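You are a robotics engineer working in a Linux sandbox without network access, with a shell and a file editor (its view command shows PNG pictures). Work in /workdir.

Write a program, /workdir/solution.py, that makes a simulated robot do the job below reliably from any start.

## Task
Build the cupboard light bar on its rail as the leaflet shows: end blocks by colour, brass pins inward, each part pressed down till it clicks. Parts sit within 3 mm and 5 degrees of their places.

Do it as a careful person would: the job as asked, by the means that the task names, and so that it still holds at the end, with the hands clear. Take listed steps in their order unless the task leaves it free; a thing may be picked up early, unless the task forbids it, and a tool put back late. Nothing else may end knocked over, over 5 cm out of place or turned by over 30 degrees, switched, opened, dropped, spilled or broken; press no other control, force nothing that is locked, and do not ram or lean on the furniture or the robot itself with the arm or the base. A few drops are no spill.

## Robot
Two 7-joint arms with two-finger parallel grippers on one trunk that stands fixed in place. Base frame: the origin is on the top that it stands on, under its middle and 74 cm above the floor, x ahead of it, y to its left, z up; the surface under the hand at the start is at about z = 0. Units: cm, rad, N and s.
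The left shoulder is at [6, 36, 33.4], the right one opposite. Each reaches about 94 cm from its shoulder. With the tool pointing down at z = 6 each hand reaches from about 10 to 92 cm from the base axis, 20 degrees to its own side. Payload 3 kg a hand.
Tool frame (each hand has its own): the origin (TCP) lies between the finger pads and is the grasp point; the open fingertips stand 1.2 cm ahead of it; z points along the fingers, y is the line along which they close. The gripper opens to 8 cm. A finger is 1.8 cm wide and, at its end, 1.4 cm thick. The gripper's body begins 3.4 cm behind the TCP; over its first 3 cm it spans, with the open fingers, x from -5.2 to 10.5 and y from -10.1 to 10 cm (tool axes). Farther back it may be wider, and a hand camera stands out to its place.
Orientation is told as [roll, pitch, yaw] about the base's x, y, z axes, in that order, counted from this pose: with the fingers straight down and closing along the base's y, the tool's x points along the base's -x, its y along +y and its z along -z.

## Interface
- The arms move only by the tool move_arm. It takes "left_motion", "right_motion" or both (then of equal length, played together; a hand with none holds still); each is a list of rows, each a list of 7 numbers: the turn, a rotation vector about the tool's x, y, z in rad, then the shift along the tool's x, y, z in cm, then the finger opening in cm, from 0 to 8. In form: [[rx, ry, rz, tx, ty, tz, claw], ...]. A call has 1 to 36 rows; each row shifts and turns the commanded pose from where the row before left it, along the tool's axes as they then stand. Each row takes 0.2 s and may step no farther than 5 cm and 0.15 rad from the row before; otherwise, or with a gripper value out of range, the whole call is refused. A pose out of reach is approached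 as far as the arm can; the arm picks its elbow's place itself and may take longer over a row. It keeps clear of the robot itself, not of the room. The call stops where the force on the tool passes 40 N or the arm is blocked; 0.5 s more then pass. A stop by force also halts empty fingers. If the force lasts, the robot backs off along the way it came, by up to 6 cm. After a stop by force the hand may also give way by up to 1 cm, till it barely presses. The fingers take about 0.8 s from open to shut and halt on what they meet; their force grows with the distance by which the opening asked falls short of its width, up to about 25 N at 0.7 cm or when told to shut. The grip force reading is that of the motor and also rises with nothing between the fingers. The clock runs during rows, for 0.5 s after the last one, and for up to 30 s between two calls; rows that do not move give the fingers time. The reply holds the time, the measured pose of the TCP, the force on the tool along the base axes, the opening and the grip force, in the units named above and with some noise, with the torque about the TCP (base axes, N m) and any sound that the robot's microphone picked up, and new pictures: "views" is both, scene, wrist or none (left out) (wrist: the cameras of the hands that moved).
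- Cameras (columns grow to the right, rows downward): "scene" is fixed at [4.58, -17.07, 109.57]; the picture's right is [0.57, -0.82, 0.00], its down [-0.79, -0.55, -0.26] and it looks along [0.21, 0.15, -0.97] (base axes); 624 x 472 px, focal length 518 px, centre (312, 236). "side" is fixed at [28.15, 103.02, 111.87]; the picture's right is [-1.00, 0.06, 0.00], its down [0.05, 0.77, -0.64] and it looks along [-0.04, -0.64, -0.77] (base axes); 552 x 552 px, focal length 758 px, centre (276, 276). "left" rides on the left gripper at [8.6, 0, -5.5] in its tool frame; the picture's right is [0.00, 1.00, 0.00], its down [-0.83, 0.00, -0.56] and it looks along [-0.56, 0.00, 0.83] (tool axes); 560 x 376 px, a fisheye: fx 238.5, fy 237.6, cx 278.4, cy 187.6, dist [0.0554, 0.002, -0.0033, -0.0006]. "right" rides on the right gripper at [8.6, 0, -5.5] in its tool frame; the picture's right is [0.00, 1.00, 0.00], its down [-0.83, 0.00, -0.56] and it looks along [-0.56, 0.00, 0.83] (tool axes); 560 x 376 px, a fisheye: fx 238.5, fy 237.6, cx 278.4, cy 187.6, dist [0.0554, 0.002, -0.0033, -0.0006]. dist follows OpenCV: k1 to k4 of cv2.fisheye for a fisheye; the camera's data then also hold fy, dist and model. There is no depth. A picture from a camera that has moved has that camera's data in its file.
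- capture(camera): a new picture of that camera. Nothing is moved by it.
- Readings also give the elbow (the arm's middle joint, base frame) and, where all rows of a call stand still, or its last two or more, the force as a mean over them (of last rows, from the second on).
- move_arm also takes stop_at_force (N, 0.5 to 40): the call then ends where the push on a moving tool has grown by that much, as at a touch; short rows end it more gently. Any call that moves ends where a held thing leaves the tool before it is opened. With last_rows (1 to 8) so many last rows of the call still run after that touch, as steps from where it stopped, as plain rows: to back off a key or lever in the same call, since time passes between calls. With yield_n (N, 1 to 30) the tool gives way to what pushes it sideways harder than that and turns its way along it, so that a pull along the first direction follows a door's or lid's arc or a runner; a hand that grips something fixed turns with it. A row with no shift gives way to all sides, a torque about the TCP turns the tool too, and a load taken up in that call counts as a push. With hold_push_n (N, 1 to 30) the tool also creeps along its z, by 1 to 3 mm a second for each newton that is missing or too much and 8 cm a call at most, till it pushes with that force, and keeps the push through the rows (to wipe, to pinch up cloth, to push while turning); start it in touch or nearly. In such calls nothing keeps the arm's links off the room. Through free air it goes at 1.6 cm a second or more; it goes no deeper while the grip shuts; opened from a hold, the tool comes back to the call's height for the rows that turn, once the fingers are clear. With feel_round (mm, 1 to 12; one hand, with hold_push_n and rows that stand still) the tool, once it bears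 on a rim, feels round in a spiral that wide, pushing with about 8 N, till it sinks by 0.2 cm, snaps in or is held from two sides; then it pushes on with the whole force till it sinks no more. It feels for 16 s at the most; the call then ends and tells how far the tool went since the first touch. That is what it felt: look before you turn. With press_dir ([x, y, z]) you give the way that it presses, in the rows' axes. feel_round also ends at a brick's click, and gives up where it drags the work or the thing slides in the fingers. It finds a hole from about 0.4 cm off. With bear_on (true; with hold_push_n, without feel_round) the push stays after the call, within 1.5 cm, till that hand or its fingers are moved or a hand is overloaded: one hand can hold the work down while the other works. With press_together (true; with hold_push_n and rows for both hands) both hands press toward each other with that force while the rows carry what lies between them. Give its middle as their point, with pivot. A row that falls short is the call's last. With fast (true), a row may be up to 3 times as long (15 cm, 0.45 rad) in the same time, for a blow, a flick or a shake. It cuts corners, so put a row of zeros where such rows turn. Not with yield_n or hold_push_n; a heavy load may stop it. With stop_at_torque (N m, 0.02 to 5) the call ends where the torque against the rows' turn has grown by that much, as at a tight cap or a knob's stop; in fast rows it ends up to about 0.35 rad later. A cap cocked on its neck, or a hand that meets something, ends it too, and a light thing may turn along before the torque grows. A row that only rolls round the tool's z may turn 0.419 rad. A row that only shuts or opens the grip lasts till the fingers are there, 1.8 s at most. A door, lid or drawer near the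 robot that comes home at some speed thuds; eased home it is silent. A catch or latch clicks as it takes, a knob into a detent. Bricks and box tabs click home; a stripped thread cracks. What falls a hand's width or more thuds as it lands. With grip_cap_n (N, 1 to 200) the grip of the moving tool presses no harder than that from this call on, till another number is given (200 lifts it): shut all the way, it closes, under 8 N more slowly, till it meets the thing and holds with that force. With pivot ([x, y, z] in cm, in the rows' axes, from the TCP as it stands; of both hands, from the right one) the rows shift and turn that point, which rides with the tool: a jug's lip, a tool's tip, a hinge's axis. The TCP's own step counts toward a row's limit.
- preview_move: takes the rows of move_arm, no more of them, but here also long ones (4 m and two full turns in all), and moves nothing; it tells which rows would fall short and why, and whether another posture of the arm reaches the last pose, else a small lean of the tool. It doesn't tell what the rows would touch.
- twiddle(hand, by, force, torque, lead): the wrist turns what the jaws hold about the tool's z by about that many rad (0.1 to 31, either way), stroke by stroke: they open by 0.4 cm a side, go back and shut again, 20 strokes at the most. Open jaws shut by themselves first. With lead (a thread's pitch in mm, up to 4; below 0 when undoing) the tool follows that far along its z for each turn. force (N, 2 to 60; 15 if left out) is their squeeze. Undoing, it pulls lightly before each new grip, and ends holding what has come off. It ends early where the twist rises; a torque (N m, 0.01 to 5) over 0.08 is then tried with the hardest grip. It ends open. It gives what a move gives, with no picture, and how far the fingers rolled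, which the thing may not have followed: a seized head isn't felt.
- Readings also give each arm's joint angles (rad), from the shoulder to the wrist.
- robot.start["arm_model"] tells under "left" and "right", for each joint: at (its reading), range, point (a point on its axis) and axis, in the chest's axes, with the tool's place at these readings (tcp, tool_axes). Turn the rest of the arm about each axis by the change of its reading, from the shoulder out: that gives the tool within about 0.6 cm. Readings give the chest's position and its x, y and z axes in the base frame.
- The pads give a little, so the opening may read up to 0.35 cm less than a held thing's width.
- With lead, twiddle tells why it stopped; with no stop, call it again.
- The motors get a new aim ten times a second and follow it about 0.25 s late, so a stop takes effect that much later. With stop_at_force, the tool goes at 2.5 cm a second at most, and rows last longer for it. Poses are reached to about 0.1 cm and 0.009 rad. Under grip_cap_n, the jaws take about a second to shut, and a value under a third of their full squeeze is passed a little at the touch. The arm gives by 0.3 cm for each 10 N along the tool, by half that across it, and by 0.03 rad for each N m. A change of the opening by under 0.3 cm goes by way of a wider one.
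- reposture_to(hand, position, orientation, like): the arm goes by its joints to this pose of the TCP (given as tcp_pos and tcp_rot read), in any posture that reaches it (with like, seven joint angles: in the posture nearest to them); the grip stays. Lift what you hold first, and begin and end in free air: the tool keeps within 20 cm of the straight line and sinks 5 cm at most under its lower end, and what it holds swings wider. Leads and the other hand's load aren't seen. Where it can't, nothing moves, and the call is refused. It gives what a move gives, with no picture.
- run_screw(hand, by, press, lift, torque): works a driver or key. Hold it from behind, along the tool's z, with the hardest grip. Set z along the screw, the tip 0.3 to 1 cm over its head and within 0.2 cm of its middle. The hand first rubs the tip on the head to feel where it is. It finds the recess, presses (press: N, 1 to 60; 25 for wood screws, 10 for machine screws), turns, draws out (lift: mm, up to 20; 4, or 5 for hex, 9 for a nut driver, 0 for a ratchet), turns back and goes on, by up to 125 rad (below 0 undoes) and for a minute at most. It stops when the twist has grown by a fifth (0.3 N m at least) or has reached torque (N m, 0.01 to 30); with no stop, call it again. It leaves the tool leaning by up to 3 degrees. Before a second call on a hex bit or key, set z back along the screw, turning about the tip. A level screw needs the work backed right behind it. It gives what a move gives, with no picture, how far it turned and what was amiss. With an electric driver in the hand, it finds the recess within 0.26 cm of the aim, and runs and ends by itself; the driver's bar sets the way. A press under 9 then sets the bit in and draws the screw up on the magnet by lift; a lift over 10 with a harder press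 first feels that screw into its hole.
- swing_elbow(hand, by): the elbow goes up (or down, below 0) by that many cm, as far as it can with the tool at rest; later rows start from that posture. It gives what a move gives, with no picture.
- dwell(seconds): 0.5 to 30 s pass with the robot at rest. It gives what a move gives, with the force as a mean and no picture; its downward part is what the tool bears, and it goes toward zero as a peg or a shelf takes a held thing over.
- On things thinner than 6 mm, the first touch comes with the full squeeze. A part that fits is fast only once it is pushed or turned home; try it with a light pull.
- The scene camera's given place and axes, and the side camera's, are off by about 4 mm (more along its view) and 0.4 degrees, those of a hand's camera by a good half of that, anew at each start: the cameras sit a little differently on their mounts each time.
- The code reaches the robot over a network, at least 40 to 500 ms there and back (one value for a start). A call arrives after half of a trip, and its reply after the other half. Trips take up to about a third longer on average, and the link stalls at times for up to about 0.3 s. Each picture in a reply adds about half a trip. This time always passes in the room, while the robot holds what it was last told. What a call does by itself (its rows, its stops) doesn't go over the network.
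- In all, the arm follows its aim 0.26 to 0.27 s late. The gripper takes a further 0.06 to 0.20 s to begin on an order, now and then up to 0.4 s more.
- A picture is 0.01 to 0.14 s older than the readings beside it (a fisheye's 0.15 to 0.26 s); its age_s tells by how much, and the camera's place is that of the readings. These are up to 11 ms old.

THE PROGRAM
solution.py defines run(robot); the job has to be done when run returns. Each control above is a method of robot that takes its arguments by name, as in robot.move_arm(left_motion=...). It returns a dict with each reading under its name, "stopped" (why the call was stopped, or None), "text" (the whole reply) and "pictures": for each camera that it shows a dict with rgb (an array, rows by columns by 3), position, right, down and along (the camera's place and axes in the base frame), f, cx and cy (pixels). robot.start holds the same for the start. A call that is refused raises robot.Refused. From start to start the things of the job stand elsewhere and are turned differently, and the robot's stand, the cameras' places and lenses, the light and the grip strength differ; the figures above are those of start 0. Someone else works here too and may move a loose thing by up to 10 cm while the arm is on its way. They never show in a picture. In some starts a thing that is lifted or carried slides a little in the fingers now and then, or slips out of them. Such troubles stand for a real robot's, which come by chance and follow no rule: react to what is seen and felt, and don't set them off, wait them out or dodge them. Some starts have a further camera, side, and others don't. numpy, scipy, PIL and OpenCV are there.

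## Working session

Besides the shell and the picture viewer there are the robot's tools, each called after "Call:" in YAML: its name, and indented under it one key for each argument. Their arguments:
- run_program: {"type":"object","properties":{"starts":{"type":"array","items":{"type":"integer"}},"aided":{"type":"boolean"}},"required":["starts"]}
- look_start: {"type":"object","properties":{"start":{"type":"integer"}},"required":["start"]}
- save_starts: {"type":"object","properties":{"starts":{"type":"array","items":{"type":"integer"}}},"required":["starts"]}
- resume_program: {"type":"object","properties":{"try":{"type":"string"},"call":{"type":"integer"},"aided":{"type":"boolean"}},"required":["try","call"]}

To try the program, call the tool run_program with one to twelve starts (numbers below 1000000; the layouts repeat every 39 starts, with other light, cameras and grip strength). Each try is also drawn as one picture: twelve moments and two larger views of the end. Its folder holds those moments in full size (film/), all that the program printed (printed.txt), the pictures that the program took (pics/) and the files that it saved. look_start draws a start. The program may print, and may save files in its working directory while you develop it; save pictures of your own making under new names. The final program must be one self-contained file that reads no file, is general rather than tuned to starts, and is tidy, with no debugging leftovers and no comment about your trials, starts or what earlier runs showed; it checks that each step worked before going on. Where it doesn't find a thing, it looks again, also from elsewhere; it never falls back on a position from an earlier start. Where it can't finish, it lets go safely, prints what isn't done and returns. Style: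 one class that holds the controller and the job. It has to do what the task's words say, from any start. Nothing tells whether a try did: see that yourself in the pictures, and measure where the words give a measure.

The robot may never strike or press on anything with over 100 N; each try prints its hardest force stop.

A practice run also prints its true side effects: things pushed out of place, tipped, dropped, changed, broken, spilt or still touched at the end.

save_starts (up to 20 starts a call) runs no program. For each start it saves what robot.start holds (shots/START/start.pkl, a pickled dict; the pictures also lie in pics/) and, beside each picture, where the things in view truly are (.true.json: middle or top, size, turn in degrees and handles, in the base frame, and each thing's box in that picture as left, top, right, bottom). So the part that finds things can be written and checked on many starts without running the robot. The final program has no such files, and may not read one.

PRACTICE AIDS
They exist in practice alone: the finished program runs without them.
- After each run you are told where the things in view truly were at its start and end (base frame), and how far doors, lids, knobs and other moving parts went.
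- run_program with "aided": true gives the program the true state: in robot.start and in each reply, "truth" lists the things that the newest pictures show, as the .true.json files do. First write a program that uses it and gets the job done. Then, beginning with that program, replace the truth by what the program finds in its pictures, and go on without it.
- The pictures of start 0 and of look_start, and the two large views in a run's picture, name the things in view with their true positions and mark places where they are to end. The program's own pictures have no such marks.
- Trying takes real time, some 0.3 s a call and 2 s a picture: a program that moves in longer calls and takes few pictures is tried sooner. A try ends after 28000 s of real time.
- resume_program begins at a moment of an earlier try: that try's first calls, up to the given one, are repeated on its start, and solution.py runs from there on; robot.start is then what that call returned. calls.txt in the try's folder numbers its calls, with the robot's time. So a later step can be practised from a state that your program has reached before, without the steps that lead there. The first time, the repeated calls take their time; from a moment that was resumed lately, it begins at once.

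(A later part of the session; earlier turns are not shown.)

```bash
cd /workdir/dev; sed -n 1,270p sight.py
```

```text
from motion import *
#--
SIZE = {'lamp': (4.95, 1.4, 1.4), 'power block': (2.05, 1.4, 1.4), 'sensor block': (2.05, 1.4, 1.4),
        'link': (1.4, 0.9, 1.4), 'cover': (3.45, 1.8, 2.3), 'rail': (25.25, 2.2, 1.2)}
PLACES = {'lamp': [(u, 0.5, 0) for u in (-15, -5, 5, 15)], 'power block': [(-22.05, 0.5, 0)],
          'sensor block': [(22.05, 0.5, np.pi)], 'link': [(u, 1.9, 0) for u in (-20, -10, 0, 10, 20)],
          'cover': [(u, 0.5, 0) for u in (-15, -5, 5, 15)]}
TINT = {'bright': (.58, .58, .58), 'dark': (-.58, -.58, -.58), 'orange': (.7, 0, -.7), 'red': (.8, -.4, -.4),
        'blue': (-.7, 0, .7), 'any': (0, 0, 0)}
TABLE, ORANGE, RED, BLUE, DARK, WHITE = range(6)
# How much each of these colour classes, and being seen at all, speaks for a kind of part.
LOOKS = {'lamp': (0, 0, 0, 0, 1, 0.9, 0), 'power block': (0, 0, 1, 0, 0.3, 0, 0), 'sensor block': (0, 0, 0, 1, 0.3, 0, 0),
         'link': (0, 1, 0, 0, 0, 0, 0), 'cover': (-0.9, -0.9, -0.9, -0.9, -0.6, 0.1, 0.9)}
OUTLINE, CREASE, PRINT = range(3)
FLAT = (3, 3, 1e-3, 1e-4, 1e-4, 0.3)
FREE = (1, 1, 1, 0.3, 0.3, 0.3)
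MOUNT = (0.3, 0.3, 0.4, 0.006, 0.006, 0.006)
BEVEL = 0.03
SHRINK = 0.2
LEAFLET_SLOPE = 1.65


def ramp(value, low, high):
    return np.clip((value - low) / (high - low), 0, 1)


def outline(kind):
    """Points along the four long edges of a thing's box."""
    length, width, height = SIZE[kind]
    return np.array(list(product(np.linspace(-length, length, int(length) + 2), (-width, width), (0, height))))


def middle(thing):
    return thing.pose[:3, 3] + thing.pose[:3, 2] * SIZE[thing.kind][2] / 2


def lies_flat(thing):
    return thing.pose[2, 2] > 0.995 and thing.pose[2, 3] < 0.3


def flattened(frame):
    return pose(*frame[:2, 3], yaw=heading(frame))


def box_edges(low, high, tint, mode, step=0.2):
    """Sample points on a box's edges; each row: point, tangent, the two faces' normals, tint, mode."""
    rows, unit, ends = [], np.eye(3), (low, high)
    for axis, a, b in product(range(2 if mode == PRINT else 3), (0, 1), (1,) if mode == PRINT else (0, 1)):
        i, j = np.delete(range(3), axis)
        count = max(1, int((high[axis] - low[axis] - 0.4) / step + 1.01))
        for along in (low[axis] + high[axis]) / 2 + (np.arange(count) - (count - 1) / 2) * step:
            point = unit[axis] * along + unit[i] * ends[a][i] + unit[j] * ends[b][j]
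            rows.append([*point, *unit[axis], *unit[j] * (2 * b - 1), *unit[i] * (2 * a - 1), *TINT[tint], mode])
    return np.array(rows)


def openings(spots, length=0.25, width=0.25):
    """The edges of dark openings in a part's underside."""
    rows = np.vstack([box_edges((x - length, -width, 0), (x + length, width, 0), 'dark', PRINT, 0.15) for x in spots])
    rows[:, [5, 8, 11]] *= -1
    return rows


def shape_of(kind):
    """The edges by which a thing is fitted to a picture, and the boxes that it fills."""
    length, width, height = np.subtract(SIZE[kind], BEVEL)
    body = ((-length, -width, BEVEL), (length, width, height))
    pin = lambda x: ((x - 0.25, -0.25, 1.4), (x + 0.25, 0.25, 2.15))
    if kind == 'lamp':
        edges = [box_edges(*body, 'dark', OUTLINE, 0.35), box_edges((-3.375, -0.92, 0), (3.375, 0.92, 1.42), 'bright', PRINT)]
        edges += [box_edges((x - 0.255, -0.255, 0), (x + 0.255, 0.255, 1.45), 'orange', PRINT) for x in np.arange(-2, 3) * 1.3]
        return np.vstack(edges + [openings((-3, 3))]), [body, pin(-4.25), pin(4.25)]
    if kind == 'link':
        return np.vstack([box_edges(*body, 'orange', OUTLINE, 0.12), openings((-0.75, 0.75))]), [body]
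    if kind == 'cover':
        roof = ((-length, -1.5, 2 + BEVEL), (length, 1.5, height))
        walls = [((-length, y, BEVEL), (length, y + 0.3 - 2 * BEVEL, 2)) for y in (-width, 1.5 + BEVEL)]
        edges = [box_edges(*box, 'any', CREASE) for box in (body, roof, *walls)] + [openings([0], length, 1.5)]
        return np.vstack([rows[rows[:, 3 + axis] == 1] for rows, axis in zip(edges, (0, 1, 2, 2, 0))]), [body]
    if kind != 'rail':
        edges = np.vstack([box_edges(*body, 'red' if kind == 'power block' else 'blue', CREASE), openings((-1, 1))])
        return edges, [body, pin(1.35), ((-1.75, -0.75, 1.4), (-0.25, 0.75, 2.25))]
    edges = box_edges((-24.7, -2.18, 0), (24.7, 2.18, 0.85), 'bright', OUTLINE, 0.5)
    edges, boxes = [edges[edges[:, 3] == 1]], [((-24.7, y - 0.14, 0), (24.7, y + 0.14, 0.85)) for y in (-2.04, 2.04)]
    for end, tint in ((-1, 'red'), (1, 'blue')):
        boxes.append(((end * 24.97 - 0.25, -width, BEVEL), (end * 24.97 + 0.25, width, height)))
        cap = box_edges(*boxes[-1], tint, OUTLINE)
        edges += [cap[abs(cap[:, 0]) > 24.8], box_edges((end * 22.39 - 2.19, -1.68, 0), (end * 22.39 + 2.19, 1.68, 0.51), tint, PRINT)]
    return np.vstack(edges), boxes


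def hidden(eye, points, solids):
    """Which points lie behind one of the boxes, as seen from the eye."""
    out = np.zeros(len(points), bool)
    for frame, boxes in solids:
        origin = (eye - frame[:3, 3]) @ frame[:3, :3]
        rays = (points - eye) @ frame[:3, :3] + 1e-9
        low, high = (np.swapaxes(boxes, 0, 1)[:, :, None] - origin) / rays
        enter, leave = np.minimum(low, high).max(-1), np.maximum(low, high).min(-1)
        out |= ((enter < leave) & (leave > 0) & ((1 - enter) * np.linalg.norm(rays, axis=1) > 0.15)).any(0)
    return out


def leverage(frame, points, gradient):
    """How the misses of points that ride with a frame change with its shifts and turns."""
    return np.hstack([gradient @ frame[:3, :3], np.cross(points - frame[:3, 3], gradient) @ frame[:3, :3]])


def thinned(views):
    """Views with no more than the map of the room needs."""
    return [SimpleNamespace(**{**vars(view), 'rgb': None, 'colours': None, 'free': None}) for view in views]


class Sight(Motion):
    def __init__(self, robot):
        super().__init__(robot)
        self.shapes = {kind: shape_of(kind) for kind in SIZE}
        self.mounts = {camera: np.eye(4) for camera in ('scene',) + HANDS}
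        self.table_hues = {camera: [] for camera in self.mounts}
        self.rail = None
        self.loose = []
        self.seated = []

    def look(self, camera):
        reply = self.robot.capture(camera=camera)
        self.listen(reply)
        return self.view_of(camera, reply['pictures'][camera])

    def view_of(self, camera, picture):
        frame = np.eye(4)
        frame[:3] = np.transpose([picture[key] for key in ('right', 'down', 'along', 'position')])
        lens = (lambda angle: angle * np.polyval([*picture['dist'][::-1], 1], angle * angle)) if picture.get('model') == 'fisheye' else np.tan
        view = SimpleNamespace(camera=camera, frame=frame, rgb=picture['rgb'], lens=lens,
                               focal=np.array([picture['f'], picture.get('fy', picture['f'])]), centre=np.array([picture['cx'], picture['cy']]))
        height, width = view.rgb.shape[:2]
        pixels = np.dstack(np.meshgrid(np.arange(1.5, width, 4), np.arange(1.5, height, 4)))
        flat = (pixels.reshape(-1, 2) - view.centre) / view.focal
        radius = np.linalg.norm(flat, axis=1)
        angle = np.interp(radius, lens(np.linspace(0, 1.5, 300)), np.linspace(0, 1.5, 300))
        rays = np.c_[flat * (np.sin(angle) / radius)[:, None], np.cos(angle)] @ frame[:3, :3].T
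        blocked = self.robot_in_view(camera, frame[:3, 3], rays) | (camera in HANDS) & (radius * view.focal[0] > width / 2 - 14)
        view.free = cv2.resize(1 - blocked.reshape(pixels.shape[:2]).astype(np.float32), (width, height))
        ground = frame[0, 3] - rays[:, 0] * frame[2, 3] / np.minimum(rays[:, 2], -1e-3)
        view.colours = self.colours(view, (~blocked & (rays[:, 2] < -0.6) & (ground > 0) & (ground < 52)).reshape(pixels.shape[:2]))
        view.table = np.pad(cv2.erode(view.colours[..., TABLE], np.ones((2, 2))) > 0.6 * 255, 1)
        return view

    def robot_in_view(self, camera, eye, rays):
        balls = [(0, 0, z, 5) for z in range(2, 45, 4)]
        solids = []
        for hand in HANDS:
            centres, radii = self.arm_balls(hand, self.joints(hand)[None])
            balls += [(*centre, radius + 1.5) for centre, radius in zip(centres[0, ARM], radii[ARM])]
            balls += [(*self.arms[hand].points[0, :2], z, 9) for z in range(5, 42, 6)]
            half = self.reply[hand + '_opening'] / 2
            boxes = [((-3, -10.5, -11), (3, 10.5, -3.2))] + [((-4.5, -4.5, -30), (4.5, 4.5, -11)), ((-5, -2, -9), (11, 2, -4))] * (hand != camera)
            for side in (-1, 1):
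                for (x, y0, z0), (y1, z1) in (((1.0, -0.05, -1.2), (1.4, 1.3)), ((1.2, 0.3, -3.6), (2.8, -0.7))):
                    y0, y1 = sorted((side * (half + y0), side * (half + y1)))
                    boxes.append(((-x, y0, z0), (x, y1, z1)))
            solids.append((self.tool(hand), boxes))
        balls = np.array(balls)
        offsets = balls[:, :3] - eye
        tangents = np.sqrt(np.maximum((offsets ** 2).sum(1) - balls[:, 3] ** 2, 1))
        outside = np.linalg.norm(offsets, axis=1) > balls[:, 3]
        return (rays @ offsets.T > tangents)[:, outside].any(1) | hidden(eye, eye + 200 * rays, solids)

    def colours(self, view, bench):
        """Per pixel, how well (0 to 255) it matches each colour class, judged against the table's own colour."""
        rgb = cv2.GaussianBlur(view.rgb.astype(np.float32), (0, 0), 0.7) + 3
        coarse = cv2.resize(rgb, bench.shape[::-1], interpolation=cv2.INTER_AREA)
        blueness, light = np.log(coarse[..., 2] / coarse[..., 0]), np.log(coarse.mean(2))
        hues = self.table_hues[view.camera]
        if bench.sum() > 300 and view.frame[2, 3] > 25:
            hue = np.percentile(blueness[bench], 70, method='nearest')
            for _ in range(5):
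                hue = blueness[bench & (abs(blueness - hue) < 0.03)].mean()
            hues.append(hue)
        table = abs(blueness - np.median(hues or [0.04])) < 0.035
        table = table & bench if (table & bench).sum() > 50 else table | (table.sum() < 50)
        table &= abs(light - np.percentile(light[table], 50, method='nearest')) < 0.35
        level = np.median(light[table])
        weight = table.astype(np.float32)
        local = level + cv2.GaussianBlur((light - level) * weight, (0, 0), 9) / (cv2.GaussianBlur(weight, (0, 0), 9) + 0.02)
        tone = np.median(coarse[table] / coarse[table].mean(1, keepdims=True), 0)
        red, green, blue = np.moveaxis(rgb / tone / np.exp(cv2.resize(local, rgb.shape[1::-1]))[..., None], -1, 0)
        light, warmth = np.log((red + green + blue) / 3), np.log(red / blue)
        hue = (green - blue) / np.maximum(red - blue, 0.05)
        smooth = cv2.GaussianBlur(warmth, (0, 0), 1.0)
        vivid, dull = ramp(warmth, 0.35, 0.75), ramp(abs(warmth), 0.5, 0.3)
        classes = np.dstack([
            ramp(smooth, 0.06, 0.03) * ramp(smooth, -0.16, -0.1) * ramp(light, -0.6, -0.4) * ramp(light, 0.3, 0.2),
            vivid * ramp(hue, 0.2, 0.3) * ramp(hue, 0.54, 0.47), vivid * ramp(hue, 0.27, 0.17) * ramp(light, -1.4, -1.1),
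            ramp(warmth, -0.35, -0.6) * ramp(light, -1.3, -1.0), dull * ramp(light, -0.4, -0.7),
            dull * ramp(light, 0.08, 0.24) * ramp(smooth, 0.02, 0.05), np.ones_like(light)])
        return np.rint(255 * classes * view.free[..., None]).astype(np.uint8)

    def camera_frame(self, view):
        return view.frame @ self.mounts[view.camera]

    def project(self, view, points):
        frame = self.camera_frame(view)
        x, y, z = (frame[:3, :3].T @ (points - frame[:3, 3]).reshape(-1, 3).T)
        radius = np.sqrt(x * x + y * y) + 1e-9
        scale = view.lens(np.minimum(np.arctan2(radius, z), 1.5)) / radius
        return (view.centre + view.focal * np.c_[x * scale, y * scale]).reshape(points.shape[:-1] + (2,))

    @staticmethod
    def sample(image, pixels):
        pixels = pixels.astype(np.float32)
        return cv2.remap(image, pixels[..., 0], pixels[..., 1], cv2.INTER_LINEAR).astype(np.float32)

    def top_view(self, views, grid, height):
        """The colour classes on a level plane, averaged over the views; the last channel tells what was seen at all."""
        points = np.dstack([grid, np.full(grid.shape[:2], height)])
        total = 0
        for view in views:
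            rays = view.frame[:3, 3] - points
            weight = (rays[..., 2] / np.linalg.norm(rays, axis=2)) ** 4 + 1e-3
            total = total + self.sample(view.colours, self.project(view, points)) * weight[..., None].astype(np.float32)
        return total / (total[..., -1:] + 1e-4)

    @staticmethod
    def match(layers, limit, step):
        """Peaks of a template made of nested rectangles; each layer: map, weight, outer and inner half sizes."""
        reach = int(max(np.hypot(*layer[2]) for layer in layers) / step) + 1
        x, y = np.meshgrid(*[np.arange(-reach, reach + 1) * step] * 2, indexing='ij')
        turns, scores = np.radians(np.arange(0, 180, 10)), []
        for turn in turns:
            u, v = abs(x * np.cos(turn) + y * np.sin(turn)), abs(y * np.cos(turn) - x * np.sin(turn))
            score = 0
            for image, weight, *sizes in layers:
                outer, inner = (ramp(np.minimum(a - u, b - v), -step / 2, step / 2) * (a > 0) for a, b in sizes)
                score = score + weight * cv2.matchTemplate(np.pad(image, reach), np.float32((outer - inner) / (outer - inner).sum()), cv2.TM_CCORR)
            scores.append(score)
        best = np.max(scores, 0)
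        peaks = np.argwhere((best > limit) & (best == ndimage.maximum_filter(best, int(2.5 / step))))
        return sorted(((best[i, j], i, j, turns[np.argmax([s[i, j] for s in scores])]) for i, j in peaks), reverse=True)[:8]

    def candidates(self, views, low, high):
        """Likely poses of things that lie flat in this rectangle of the table, best first."""
        step = 0.25
        grid = np.dstack(np.meshgrid(np.arange(low[0], high[0], step), np.arange(low[1], high[1], step), indexing='ij'))
        foot, top, roof = (self.top_view(views, grid, height) for height in (0.2, 1.35, 2.3))
        found = []
        for kind in PLACES:
            half, none = np.array(SIZE[kind][:2]), (0, 0)
            if kind == 'lamp':
                shade = top[..., DARK] - top[..., WHITE]
                layers = [(shade, 0.7, half, (3.5, 1.0)), (shade, -0.4, (3.3, 0.8), none), (np.minimum(foot, top)[..., DARK], -0.5, half + 0.7, half)]
            else:
                colour = {'link': ORANGE, 'power block': RED, 'sensor block': BLUE, 'cover': WHITE}[kind]
                image = roof[..., WHITE] if kind == 'cover' else np.minimum(foot, top)[..., colour].copy()
                layers = [(image, 1.3 if 'block' in kind else 1, half, none), (image, -1, half + 0.7, half)]
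            layers.append((np.maximum(foot, roof)[..., TABLE], 0.4, half + 1.6, half + 0.6))
            found += [SimpleNamespace(kind=kind, pose=pose(*grid[i, j], yaw=turn), score=score) for score, i, j, turn in self.match(layers, 0.72, step)]
        return found

    def find_pin(self, block, views):
        """Turns a block's frame so that its x points at the brass pin, away from the black knob."""
        if 'block' not in block.kind:
            return
        spots = apply(block.pose, np.array([[(end + dx, dy, 1.8) for dx, dy in product((-0.3, 0, 0.3), repeat=2)] for end in (1, -1)]))
        vote = 0
        for view in views:
            pixels = self.project(view, spots)
            ahead, behind = self.sample(view.rgb, pixels).max(2).mean(1)
            vote += self.sample(view.free, pixels).min() * (ahead - behind) / np.sum((view.frame[:3, 3] - block.pose[:3, 3]) ** 2) ** 2
        block.pose = block.pose @ pose(yaw=np.pi * (vote < 0))
```

```bash
cd /workdir/dev; sed -n 270,520p sight.py; cat dbg.py; cat build.py; cat replay.py; cat twhy.py
```

```text
    def find_parts(self, views, low, high, doubt):
        """The parts that lie flat on the table within this rectangle, the surest first."""
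        parts = [part for part in self.candidates(views, low, high) if self.box_gap(self.rail, part.pose[:3, 3]) > 0.1]
        if parts:
            self.fit(parts + [self.rail], views, (0.6, 0.4, 0.25, 0.15, 0.1), calibrate=('scene',) + HANDS, doubt=doubt)
        found = []
        for part in sorted(parts, key=lambda part: -part.support - part.score):
            if part.support > 0.5 and all(self.box_gap(other, part.pose[:3, 3]) > 0.1 for other in found):
                found.append(part)
                self.find_pin(part, views)
        return found

    def tinted(self, kind, view):
        """The view with a single colour class, that of a kind of part; it counts less where a known thing may be its cause."""
        image = cv2.morphologyEx(np.clip(view.colours @ np.float32(LOOKS[kind]) / 255, 0, 1), cv2.MORPH_CLOSE, np.ones((7, 7)))
        known = np.zeros_like(image)
        for thing in self.things():
            if thing.kind in (kind, 'rail') or {kind, thing.kind} == {'lamp', 'cover'}:
                rings = self.project(view, apply(thing.pose, outline(thing.kind))).reshape(-1, 4, 2)
                for piece in np.hstack([rings[1:], rings[:-1]]):
                    cv2.fillConvexPoly(known, cv2.convexHull(piece.astype(np.int32)), 1)
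        return SimpleNamespace(**{**vars(view), 'colours': np.dstack([image * (1 - 0.35 * known), view.free])})

    def colour_boxes(self, kind, views, spot, reach):
        """Poses near a spot, in any attitude, in which all views show a part's box filled with its colour; best first."""
        step, half = 0.3, np.multiply(SIZE[kind], (1, 1, 0.5))
        across = np.arange(-reach - half[0], reach + half[0], step)
        grid = np.dstack(np.meshgrid(spot[0] + across, spot[1] + across, indexing='ij'))
        cells = np.stack([np.dstack([grid, np.full(grid.shape[:2], z)]) for z in np.arange(step / 2, 8, step)], 2)
        views = [self.tinted(kind, view) for view in views]
        volume = np.dstack([self.top_view(views, grid, z)[..., 0] for z in cells[0, 0, :, 2]]) ** 2
        for thing in self.things():
            volume[self.box_gap(thing, cells) < 0] = 0
        lattice = np.array(list(product(np.linspace(-1, 1, int(half[0]) + 2), (-1, 0, 1), (-1, 0, 1))))
        lattice = lattice[abs(lattice).max(1) == 1]
        chance = volume.ravel() ** 3 * (abs(cells[..., :2] - spot[:2]).max(-1) < reach).ravel() + 1e-9
        centres = self.random.choice(cells.reshape(-1, 3), 3000, p=chance / chance.sum())
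        boxes = pose(*centres.T, *self.random.uniform(-1, 1, (3, 3000)) * ((np.pi,), (1.6 if half[0] < 4 else 0.5,), (np.pi,)))
        for spread in np.geomspace(1, 0.1, 12):
            inside, around = (ndimage.map_coordinates(volume, np.moveaxis(apply(boxes, lattice * (half + margin)) - cells[0, 0, 0], -1, 0) / step, order=1).mean(1)
                              for margin in (-0.2, 0.5))
            order = np.argsort(0.5 * around - inside)
            kept = order[:1]
            while len(kept) < 12:
                alike = abs(abs(np.linalg.inv(boxes[kept[-1]]) @ boxes[order])[:, :3] - np.eye(4)[:3]) @ (1, 1, 1, 0.4)
                order = order[alike.max(1) > 0.6]
                kept = np.r_[kept, order[:1] if len(order) else kept[:1]]
            best = boxes[kept]
            jitter = self.random.normal(size=(6, 100, 1)) * spread * np.array([0.6, 0.6, 0.6, 0.5, 0.8 / half[0], 0.8 / half[0]])[:, None, None]
            boxes = np.concatenate([best, (best @ pose(*jitter)).reshape(-1, 4, 4)])
        return best

    def find_tumbled(self, kind, views, spot):
        """The pose of the part of this kind that lies near the spot in whatever attitude; None if there is none."""
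        centre, parts, mounts = pose(z=SIZE[kind][2] / 2), [], self.mounts
        rolls = pose(roll=np.arange(4) * np.pi / 2)
        boxes = (self.colour_boxes(kind, views, spot, 4)[:, None] @ rolls).reshape(-1, 4, 4)
        for _ in range(3):
            for box in boxes:
                parts.append(SimpleNamespace(kind=kind, pose=box @ np.linalg.inv(centre)))
                self.fit(parts[-1:], views, (0.6, 0.4, 0.2, 0.15), [FREE])
            best = max(parts, key=lambda part: part.evidence)
            self.mounts, parts = dict(mounts), [best]
            self.fit(parts, views, (0.2, 0.15), [FREE], HANDS, 0.15)
            jitter = pose(*self.random.normal(size=(6, 4, 1)) * np.array([0.5, 0.3, 0.4, 0.4, 0.08, 0.08])[:, None, None] * [[0], [1], [1], [1]])
            boxes = (best.pose @ centre @ jitter @ rolls).reshape(-1, 4, 4)
        level = SimpleNamespace(kind=kind, pose=flattened(best.pose))
        if best.pose[2, 2] > 0.95 and best.pose[2, 3] < 0.4:
            self.fit([level], views, (0.3, 0.2, 0.15), [FLAT], HANDS, 0.15)
            best = level if level.support > best.support - 0.06 else best
        self.find_pin(best, views)
        self.mounts = mounts
        debug(self, 'tumbled', views, best, spot)
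        return (flattened(best.pose) if lies_flat(best) else best.pose) if best.support > 0.55 else None

    def things(self, but=None):
        """All that is known to lie on the table or to sit on the rail."""
        for part in self.seated:
            part.pose = self.rail.pose @ part.place
        return [thing for thing in self.loose + [self.rail] + self.seated if thing is not but]

    def model(self, thing):
        """Edges and boxes of a thing; the rail's include the parts that sit on it."""
        edges, boxes = self.shapes[thing.kind]
        for part in self.seated if thing.kind == 'rail' else ():
            more, solids = self.shapes[part.kind]
            more = more.copy()
            more[:, :3] = apply(part.place, more[:, :3])
            more[:, 3:12] = (more[:, 3:12].reshape(-1, 3) @ part.place[:3, :3].T).reshape(-1, 9)
            edges, boxes = np.vstack([edges, more]), boxes + list(np.sort(apply(part.place, np.array(solids)), 1))
        return edges, boxes

    def edges(self, view, frame, edges, solids, reach):
        """Finds a model's edges in a picture: points, the pixel miss across each, its gradient in space, a weight,
        and whether it is on the outline."""
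        camera = self.camera_frame(view)
        points = apply(frame, edges[:, :3])
        toward = (camera[:3, 3] - points) @ frame[:3, :3]
        distance = np.linalg.norm(toward, axis=1)
        first, second = (edges[:, 6:9] * toward).sum(1) > 0, (edges[:, 9:12] * toward).sum(1) > 0
        outline = np.where(edges[:, 15] == PRINT, first, first != second)
        pixels = self.project(view, points)
        keep = (outline | first & (edges[:, 15] == CREASE)) & (self.sample(view.free, pixels[None])[0] > 0.99)
        keep &= (pixels > 4).all(1) & (pixels < np.subtract(view.free.shape[::-1], 5)).all(1) & (distance < view.focal[0] / 3)
        keep[keep] = ~hidden(camera[:3, 3], points[keep], solids)
        if keep.sum() < 4:
            return None
        edges, points, pixels, distance, first, outline = (a[keep] for a in (edges, points, pixels, distance, first, outline))
        slope = np.stack([self.project(view, points + 0.01 * axis) - pixels for axis in np.eye(3)], -1) / 0.01
        along = np.einsum('nij,nj->ni', slope, edges[:, 3:6] @ frame[:3, :3].T)
        along /= np.linalg.norm(along, axis=1, keepdims=True) + 1e-9
        across = along[:, ::-1] * (1, -1)
        inward = -np.where(first[:, None], edges[:, 9:12], edges[:, 6:9]) @ frame[:3, :3].T
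        across *= np.sign(np.einsum('ni,nij,nj->n', across, slope, inward) + 1e-12)[:, None]
        span = np.clip(reach * view.focal[0] / distance, 1.6, 16)[:, None]
        offsets = np.arange(-np.ceil(span.max()) - 2, np.ceil(span.max()) + 2.1, 0.5)
        line = pixels[:, None] + offsets[:, None] * across[:, None]
        profile = np.mean([self.sample(view.rgb, line + shift * along[:, None]) for shift in (-1, 0, 1)], 0)
        change = ndimage.gaussian_filter1d(profile, 1.3, axis=1, order=1, mode='nearest') * 2
        tint = edges[:, None, 12:15] * outline[:, None, None]
        strength = np.where(tint.any(2), (change * tint).sum(2), np.linalg.norm(change, axis=2))
        peak = (strength == ndimage.maximum_filter1d(strength, 3)) & (abs(offsets) <= span) & (strength > 2)
        score = peak * strength * np.exp(-(offsets / span) ** 2)
        index = np.clip(score.argmax(1), 1, len(offsets) - 2)
        before, middle, after = (strength[np.arange(len(index)), index + k] for k in (-1, 0, 1))
        miss = offsets[index] + np.clip(0.25 * (before - after) / np.minimum(before - 2 * middle + after, -1e-6), -0.5, 0.5)
        weight = peak.any(1) * ramp(middle, 0, 12) * np.where(outline, 1, 0.6)
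        return points, miss, np.einsum('ni,nij->nj', across, slope), weight, outline & (edges[:, 15] != PRINT)

    def fit(self, things, views, reaches=(0.6, 0.3, 0.15, 0.1), freedom=None, calibrate=(), doubt=1.0):
        """Moves things (and the named cameras' mounts) till their edges match the pictures, and sets their support.
        Each has a seventh unknown: by how many pixels blur and rounded edges make it look smaller."""
        models = [self.model(thing) for thing in things]
        origins = [thing.pose for thing in things] + [self.mounts[camera] for camera in calibrate]
        prior = np.array(list(freedom or [FLAT] * len(things)) + [doubt * np.array(MOUNT)] * len(calibrate))
        prior = np.diag((0.5 / np.c_[prior, np.full(len(prior), SHRINK)].ravel()) ** 2)
        state = np.zeros((len(origins), 7))
        for reach in reaches:
            solids = [(thing.pose, boxes) for thing, (_, boxes) in zip(things, models)]
            blocks = []
            for view, (index, thing) in product(views, enumerate(things)):
                found = self.edges(view, thing.pose, models[index][0], solids if len(things) < 4 else solids[index:index + 1], reach)
                if found:
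                    points, miss, gradient, weight, outline = found
                    rows, columns = np.c_[leverage(thing.pose, points, gradient), outline], 7 * index + np.arange(7)
                    if view.camera in calibrate:
                        rows = np.c_[rows, -leverage(self.camera_frame(view), points, gradient)]
                        columns = np.r_[columns, 7 * (len(things) + calibrate.index(view.camera)) + np.arange(6)]
                    blocks.append((index, columns, rows, miss, weight))
            change = np.zeros(state.size)
            for scale in (3, 1.5, 1, 0.7, 0.5)[0 if reach > 0.2 else 1:]:
                normal, pull = prior.copy(), -prior @ state.ravel()
                for _, columns, rows, miss, weight in blocks:
                    weighted = rows.T * weight ** 2 / (1 + ((miss - rows @ change[columns]) / scale) ** 2)
                    normal[np.ix_(columns, columns)] += weighted @ rows
                    pull[columns] += weighted @ miss
                change = np.linalg.solve(normal, pull)
            state[:, :6] += change.reshape(state.shape)[:, :6]
            moved = [origin @ pose(*shift[:6]) for origin, shift in zip(origins, state)]
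            self.mounts.update(zip(calibrate, moved[len(things):]))
            for thing, frame in zip(things, moved):
                thing.pose = frame
        counts = np.zeros((len(things), 2))
        for index, columns, rows, miss, weight in blocks:
            counts[index] += ((abs(miss - rows @ change[columns]) < 0.8) & (weight > 0.15)).sum(), len(miss)
        for thing, (hits, tries) in zip(things, counts):
            thing.support, thing.evidence = hits / max(tries, 20), hits - tries / 2

    def find_rail(self, views):
        """The rail, known by its red and its blue end; None if these views don't show it."""
        step = 0.4
        grid = np.dstack(np.meshgrid(np.arange(0, 70, step), np.arange(-90, 120, step), indexing='ij'))
        top = self.top_view(views, grid, 0.6)
        ends = []
        for colour in (RED, BLUE):
            image = cv2.GaussianBlur(top[..., colour], (0, 0), 1.2 / step)
            peaks = (image > 0.2) & (image == ndimage.maximum_filter(image, 9))
            ends.append(grid[peaks][np.argsort(-image[peaks])[:6]])
        rails = []
        for red, blue, along in product(*ends, (0, 0.9, -0.9) if self.seated else (0,)):
            if 43.3 < np.linalg.norm(blue - red) < (49.5 if self.seated else 47.3):
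                rails.append(SimpleNamespace(kind='rail', pose=pose(*(red + blue) / 2, yaw=np.arctan2(*(blue - red)[::-1])) @ pose(along)))
                self.fit(rails[-1:], views, (1.0, 0.6, 0.3))
        return max((rail for rail in rails if rail.support > 0.3), key=lambda rail: rail.support, default=None)

    def table_seen(self, views, points):
        """For each point, whether some view sees the bare table through it."""
        seen = np.zeros(len(points), bool)
        for view in views:
            open_ = np.flatnonzero(~seen & (points[:, 2] < view.frame[2, 3] - 3))
            pixels = np.rint(self.project(view, points[open_])).astype(int)
            seen[open_] = view.table[tuple(np.clip(pixels[:, ::-1] + 1, 0, np.subtract(view.table.shape, 1)).T)]
        return seen

    def find_wall(self, views):
        """The wall stands where the table that is seen ends."""
        grid = np.stack(np.meshgrid(np.arange(0, 100, 0.5), np.arange(-60, 100, 1.), [0.], indexing='ij'), -1)
        counts = self.table_seen(views, grid.reshape(-1, 3)).reshape(grid.shape[:2]).sum(1)
        self.wall = 0.5 * np.argmax(np.r_[np.ones(90), counts[90:] >= 6, 0] == 0)

    def map_room(self, views, parts):
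        """Carves away all space through which the table was seen; what is left, but for rail and parts, may be occupied."""
        self.corner = np.array([0, self.rail.pose[1, 3] - 70, CELL])
        shape = (int(self.wall / CELL) + 4, int(140 / CELL), int(CLUTTER_HEIGHT / CELL))
        ground = self.corner + CELL * np.dstack([*np.indices(shape[:2]), np.zeros(shape[:2])])
        allowed = (self.body_gap(ground) > 3) & (ground[..., 0] > 3)
        for thing, level in product([self.rail] + parts, (0, 3, 6)):
            allowed &= self.box_gap(thing, ground + (0, 0, CELL * level)) > 1.3
        solid = np.zeros(shape, bool)
        for level in range(shape[2]):
            solid[allowed, level] = ~self.table_seen(views, ground[allowed] + (0, 0, CELL * level))
            solid[..., level] = ndimage.binary_opening(solid[..., level], np.ones((2, 2)))
            allowed = solid[..., level].copy()
            if level % 3:
                allowed[1:] |= solid[:-1, :, level]
        self.add_leaflet(solid, ground[:, 0, 0], ground[0, :, 1])
        nearest = ndimage.distance_transform_edt(~solid, return_distances=False, return_indices=True)
        self.field = np.sqrt(sum(np.float32(a - b) ** 2 for a, b in zip(nearest, np.indices(shape, np.int32, sparse=True)))) * CELL - CELL / 2

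    def add_leaflet(self, solid, x, y):
        """No view carves the space above the leaning leaflet, so it is put in as a slope from its long straight foot."""
        ground, z = solid[..., 0], CELL * np.arange(1, solid.shape[2] + 1)
        deep = ndimage.uniform_filter1d(ground.astype(float), int(7 / CELL), axis=0, origin=-int(3.5 / CELL))
        deep = ground & (deep > 0.75) & (x > self.rail.pose[0, 3] + 5)[:, None]
        front = x[deep.argmax(0)]
        rows = deep.any(0) & (front < self.wall - 10) & (abs(y - self.rail.pose[1, 3]) < 36)
        lines = np.array(list(product(np.arange(-0.3, 0.3, 0.01), np.arange(20, 70, 0.5))))
        hits = rows & (abs(lines[:, :1] * (y - y.mean()) + lines[:, 1:] - front) < 0.6)
        rows = hits[hits.sum(1).argmax()]
        if rows.sum() * CELL > 25:
            depth = (x[:, None] - np.polyval(np.polyfit(y[rows], front[rows], 1), y))[..., None]
            aside = abs(y - np.median(y[rows]))[:, None]
            under = z < LEAFLET_SLOPE * (depth + 0.6)
            solid &= under | (aside > 25) | (depth < -1)
            solid |= under & (aside < 20) & (z < CLUTTER_HEIGHT - 1)

    def box_gap(self, thing, points):
        length, width, height = SIZE[thing.kind]
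        height = height if thing.kind in ('rail', 'link') else 2.3
        local = (points - thing.pose[:3, 3]) @ thing.pose[:3, :3] - (0, 0, height / 2)
        outside = abs(local) - (length, width, height / 2)
        return np.linalg.norm(np.maximum(outside, 0), axis=-1) + np.minimum(outside.max(-1), 0)


import pickle as _pk, time as _time
np.set_printoptions(suppress=True, precision=2, linewidth=200)
_N = [0]
def _rv(T): return np.degrees(Rotation.from_matrix(T[:3, :3]).as_rotvec())
def _keep(m, name, views, **more):
    _N[0] += 1
    out = [dict(cam=v.camera, frame=v.frame, read=v.read, pic=dict(v.pic, rgb=cv2.imencode('.png', v.pic['rgb'])[1])) for v in views]
    state = {k: getattr(m, k) for k in ('rail', 'loose', 'lost', 'seated', 'mounts', 'wall', 'table_hues')}
    _pk.dump(dict(start={k: v for k, v in m.robot.start.items() if k != 'pictures'}, views=out, state=state, **more), open(f'{_N[0]:03d}_{name}.pkl', 'wb'))
    return _N[0]
_view_of = LightBar.view_of
def _vo(self, camera, picture):
    v = _view_of(self, camera, picture); v.pic = picture
    v.read = {k: x for k, x in self.reply.items() if k not in ('pictures', 'text')}
    return v
LightBar.view_of = _vo
def _log(*a):
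    with open('log.txt', 'a') as f: print(*a, file=f)
def debug(m, what, *a):
    t = m.reply['time']
    if isinstance(what, dict):
        if what.get('stopped') and 'as much as was asked' not in what['stopped'] or 'out of reach' in what['text'] or what.get('heard') not in (None, 'snap'):
            _log(f'  {t:.0f} REPLY', [l[:160] for l in what['text'].split('\n') if not l.startswith(('left_', 'right_', 'chest', 'time', 'head', 'truth', 'left joints', 'right joints'))])
        elif what.get('heard'): _log(f'  {t:.0f} heard', what['heard'])
    elif what == 'survey':
        _log(f'{t:.0f} survey #{_keep(m, "survey", a[0])} views {len(a[0])} loose {len(m.loose)} lost {len(m.lost)} seated {len(m.seated)} wall {m.wall} rail', m.rail.pose[:2, 3], '%.1f' % np.degrees(heading(m.rail.pose)), 'sup %.2f' % m.rail.support, 'goal', m.rail_goal is not None, 'cpu %.0f' % _time.process_time())
    elif what == 'plan':
        p = a[0]; g = np.linalg.inv(p.thing.pose) @ p.pick @ DOWN
        _log(f'{t:.0f}', ('MOUNT', 'LAY', 'SLIDE')[p.purpose], p.thing.kind, p.thing.pose[:2, 3].round(1), '->', (p.drop @ p.held)[:3, 3].round(1), '' if lies_flat(p.thing) else 'up %s -> %s' % (p.thing.pose[2, :3], (p.drop @ p.held)[2, :3]), p.hand, 'cost %.1f' % p.cost, 'grip', g[:3, 3].round(1), lean_of(p.pick)[:2].round(2), lean_of(p.drop)[:2].round(2), 'q', p.posture.round(1))
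    elif what == 'preview':
        if 'fall short' in a[0]: _log(f'  {t:.0f} PREVIEW', a[0][:420].replace('\n', ' / '))
    elif what == 'way':
        if not a[2]: _log(f'  {t:.0f} NO WAY', a[0], m.joints(a[0]).tolist(), a[1].round(3).tolist())
    elif what == 'pre':
        v, w, before = a; D = np.linalg.inv(before) @ w.pose
        _log(f'  pre #{_keep(m, "pre", [v], thing=w, before=before)} sup %.2f' % w.support, D[:2, 3], '%.1f' % _rv(D)[2])
    elif what == 'measure':
        p, v, fits, part = a; L = max(fits[1:], key=lambda f: f[0]); D = np.linalg.inv(m.rail.pose) @ fits[0][2]
        _log(f'  meas #{_keep(m, "meas", [v], thing=part, held=p.held, mount=m.mounts[p.hand], rail0=m.rail.pose, fits=fits)} rail %.2f' % fits[0][1], D[:2, 3], '%.2f' % _rv(D)[2], '| firm %.2f' % fits[0][0], fits[0][3][:2, 3], '| loose %.2f' % L[0], L[3][[0, 2], 3], '%.1f' % _rv(L[3])[1], 'LOOSE' * int(L[0] > fits[0][0]), 'op', m.reply[p.hand + '_opening'])
    elif what in ('lower', 'before', 'press'):
        p, seat, x = a; T = m.tool(p.hand); e = (T - seat)[:3, 3] @ m.rail.pose[:3, :3]
        if what != 'lower' or not x: _log(f'  {what}', x, e, 'CLICK' * m.clicked, m.reply[p.hand + '_force'])
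    elif what == 'tumbled':
        v, best, spot = a
        _log(f'  {t:.0f} tumbled #{_keep(m, "tumb", v, thing=best, spot=spot)}', best.kind, 'views', len(v), 'spot', spot, 'middle', middle(best), 'up', best.pose[2, :3], 'yaw %.0f' % np.degrees(heading(best.pose)), 'sup %.2f ev %d' % (best.support, best.evidence))
    elif what == 'round':
        _log(f'  {t:.0f} looked round #{_keep(m, "round", m.views + m.extra_views)}', np.array(a), len(m.extra_views))
    elif what == 'seated':
        _log(f'  {t:.0f} SEATED', a[0].thing.kind, len(m.seated), '' if m.clicks == len(m.seated) else f'CLICKS {m.clicks}')
    elif what == 'setback':
        if not isinstance(a[0], RuntimeError): _log(__import__('traceback').format_exc())
        _log(f'  {t:.0f} SETBACK', a[0], m.busy, m.busy and (m.tool(m.busy)[:3, 3], m.reply[m.busy + '_opening']))
    else:
        _log(f'  {t:.0f}', str(what)[:300])
"""Merges the mixins into one class; with 'final', strips the debug hooks."""
import re,sys
final='final' in sys.argv
heads,inits,bodies=[],[],[]
for name in ('motion','sight','plan','job'):
    s=open(f'/workdir/dev/{name}.py').read().split('#--\n')[-1]
    head,body=re.split(r'^class .*:\n',s,flags=re.M)
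    m=re.match(r'    def __init__\(self, robot\):\n((?:        .*\n)+)\n',body)
    inits.append(m.group(1).replace('        super().__init__(robot)\n','')); bodies.append(body[m.end():].rstrip()+'\n'); heads.append(head)
consts,funcs=[],[]
for h in heads:
    i=h.find('\ndef '); consts.append((h if i<0 else h[:i]).strip()); funcs+=[h[i:].strip()] if i>=0 else []
titles=['Arms','Sight','Planning','The job']
out='\n\n'.join(consts)+'\n\n\n'+'\n\n\n'.join(funcs)+'\n\n\nclass LightBar:\n    """Builds the cupboard light bar on its rail."""\n\n    def __init__(self, robot):\n'+''.join(inits)+''.join(f'\n    # {t}\n\n{b}' for t,b in zip(titles,bodies))
out=out.replace('def debug(*args):\n    pass\n\n\n','')
if final: out=re.sub(r'^ *debug\(.*\n','',out,flags=re.M).replace('Refused as error:','Refused:')
else: out+=open('/workdir/dev/dbg.py').read()
out+='\n\ndef run(robot):\n    LightBar(robot).run()\n'
if not final:
    for extra in [a for a in sys.argv[1:] if a.endswith('.py')]: out+=open(extra).read()
open('/workdir/solution.py','w').write(out); compile(out,'s','exec'); print(len(out.split('\n')),'lines')
import sys,time,pickle,glob,copy; sys.path.insert(0,'/workdir/dev')
from job import *; import util
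from tclose import draw
np.set_printoptions(suppress=True,precision=2,linewidth=170)
def rv(T): return np.degrees(Rotation.from_matrix(T[:3,:3]).as_rotvec())
def load(run,n=None):
    f=run if n is None else glob.glob(f'/workdir/runs/{run}/{n:03d}_*.pkl')[0]
    d=pickle.load(open(f,'rb')); m=Job(SimpleNamespace(start=d['start'])); vars(m).update(d['state']); V=[]
    for v in d['views']:
        m.reply=v['read']; V.append(m.view_of(v['cam'],dict(v['pic'],rgb=cv2.imdecode(v['pic']['rgb'],1))))
    m.aim={h:m.tool(h) for h in HANDS}
    return m,V,d
if __name__=='__main__':
    ims=[]
    for a in sys.argv[2:]:
        m,V,d=load(sys.argv[1],int(a)); t=d['thing']
        S=4; im=draw(m,V[0],[m.rail,t] if t is not m.rail else [t],S); c=(m.project(V[0],t.pose[None,:3,3])[0]*S).astype(int)
        ims.append(np.pad(im,((400,400),(400,400),(0,0)))[c[1]+400-260:c[1]+400+260,c[0]+400-230:c[0]+400+230])
    util.sheet(ims,4,'a.png')
from replay import *
from tplan import show
def ready(run,n):
    import os
    f=f'/tmp/map_{run}_{n}.pkl'; m,V,d=load(run,n)
    if not os.path.exists(f):
        m.map_room(V,m.loose); pickle.dump((m.field,m.corner),open(f,'wb'))
    m.field,m.corner=pickle.load(open(f,'rb'))
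    for p in m.loose: vars(p).setdefault('detours',[]); vars(p).setdefault('refusals',[])
    return m
def hmap(m,x0,x1,y0,y1,s=1.):
    H=(m.field<=0).sum(2)*CELL; ys=np.arange(y0,y1,s); print('   ',''.join('%3d'%y for y in ys))
    for x in np.arange(x0,x1,s):
        print('%3d'%x,''.join('%3d'%v if v else '  .' for v in H[int(x/CELL),((ys-m.corner[1])/CELL).astype(int)]))
def why(m,xy):
    p=min(m.loose,key=lambda p:np.linalg.norm(p.pose[:2,3]-xy))
    print(p.kind,p.pose[:2,3],np.degrees(heading(p.pose)).round(),'wall',m.wall)
    for name,(tools,op,w,price) in (('pinch',m.pinches(p,True)),('poke',m.pokes(p))):
        room,body=m.hand_gaps(tools,op); st=m.stance_cost(tools,op,m.things(p)); ok=np.isfinite(st)
        print('  ',name,len(tools),'room ok',(room>.3).sum(),'body ok',(body>.1).sum(),'best body %.1f'%body.max(),'both',((room>.3)&(body>.1)).sum(),'best min %.1f'%np.minimum(room,body).max(),'stance ok',ok.sum(),end=' ')
        if ok.any():
            for h in HANDS:
                q,good=m.postures(h,tools[ok]); r,b=m.gaps(h,q,4,with_hand=False); c=m.reach_cost(h,tools[ok])
                print('|',h,'ik',good.sum(),'room',(good&(r>.2)).sum(),'body',(good&(b>-.3)).sum(),'best %.1f'%(c+st[ok]+price[ok]).min(),end=' ')
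        print()
    t=time.time()
    for x in islice(m.detour_plans([p]),3): show(x,t)
    return p
if __name__=='__main__':
    m=ready(sys.argv[1],int(sys.argv[2])); xy=np.array(sys.argv[3:5],float); why(m,xy)
    if len(sys.argv)>5: hmap(m,max(0,xy[0]-14),xy[0]+26,xy[1]-16,xy[1]+26,1.5)
```

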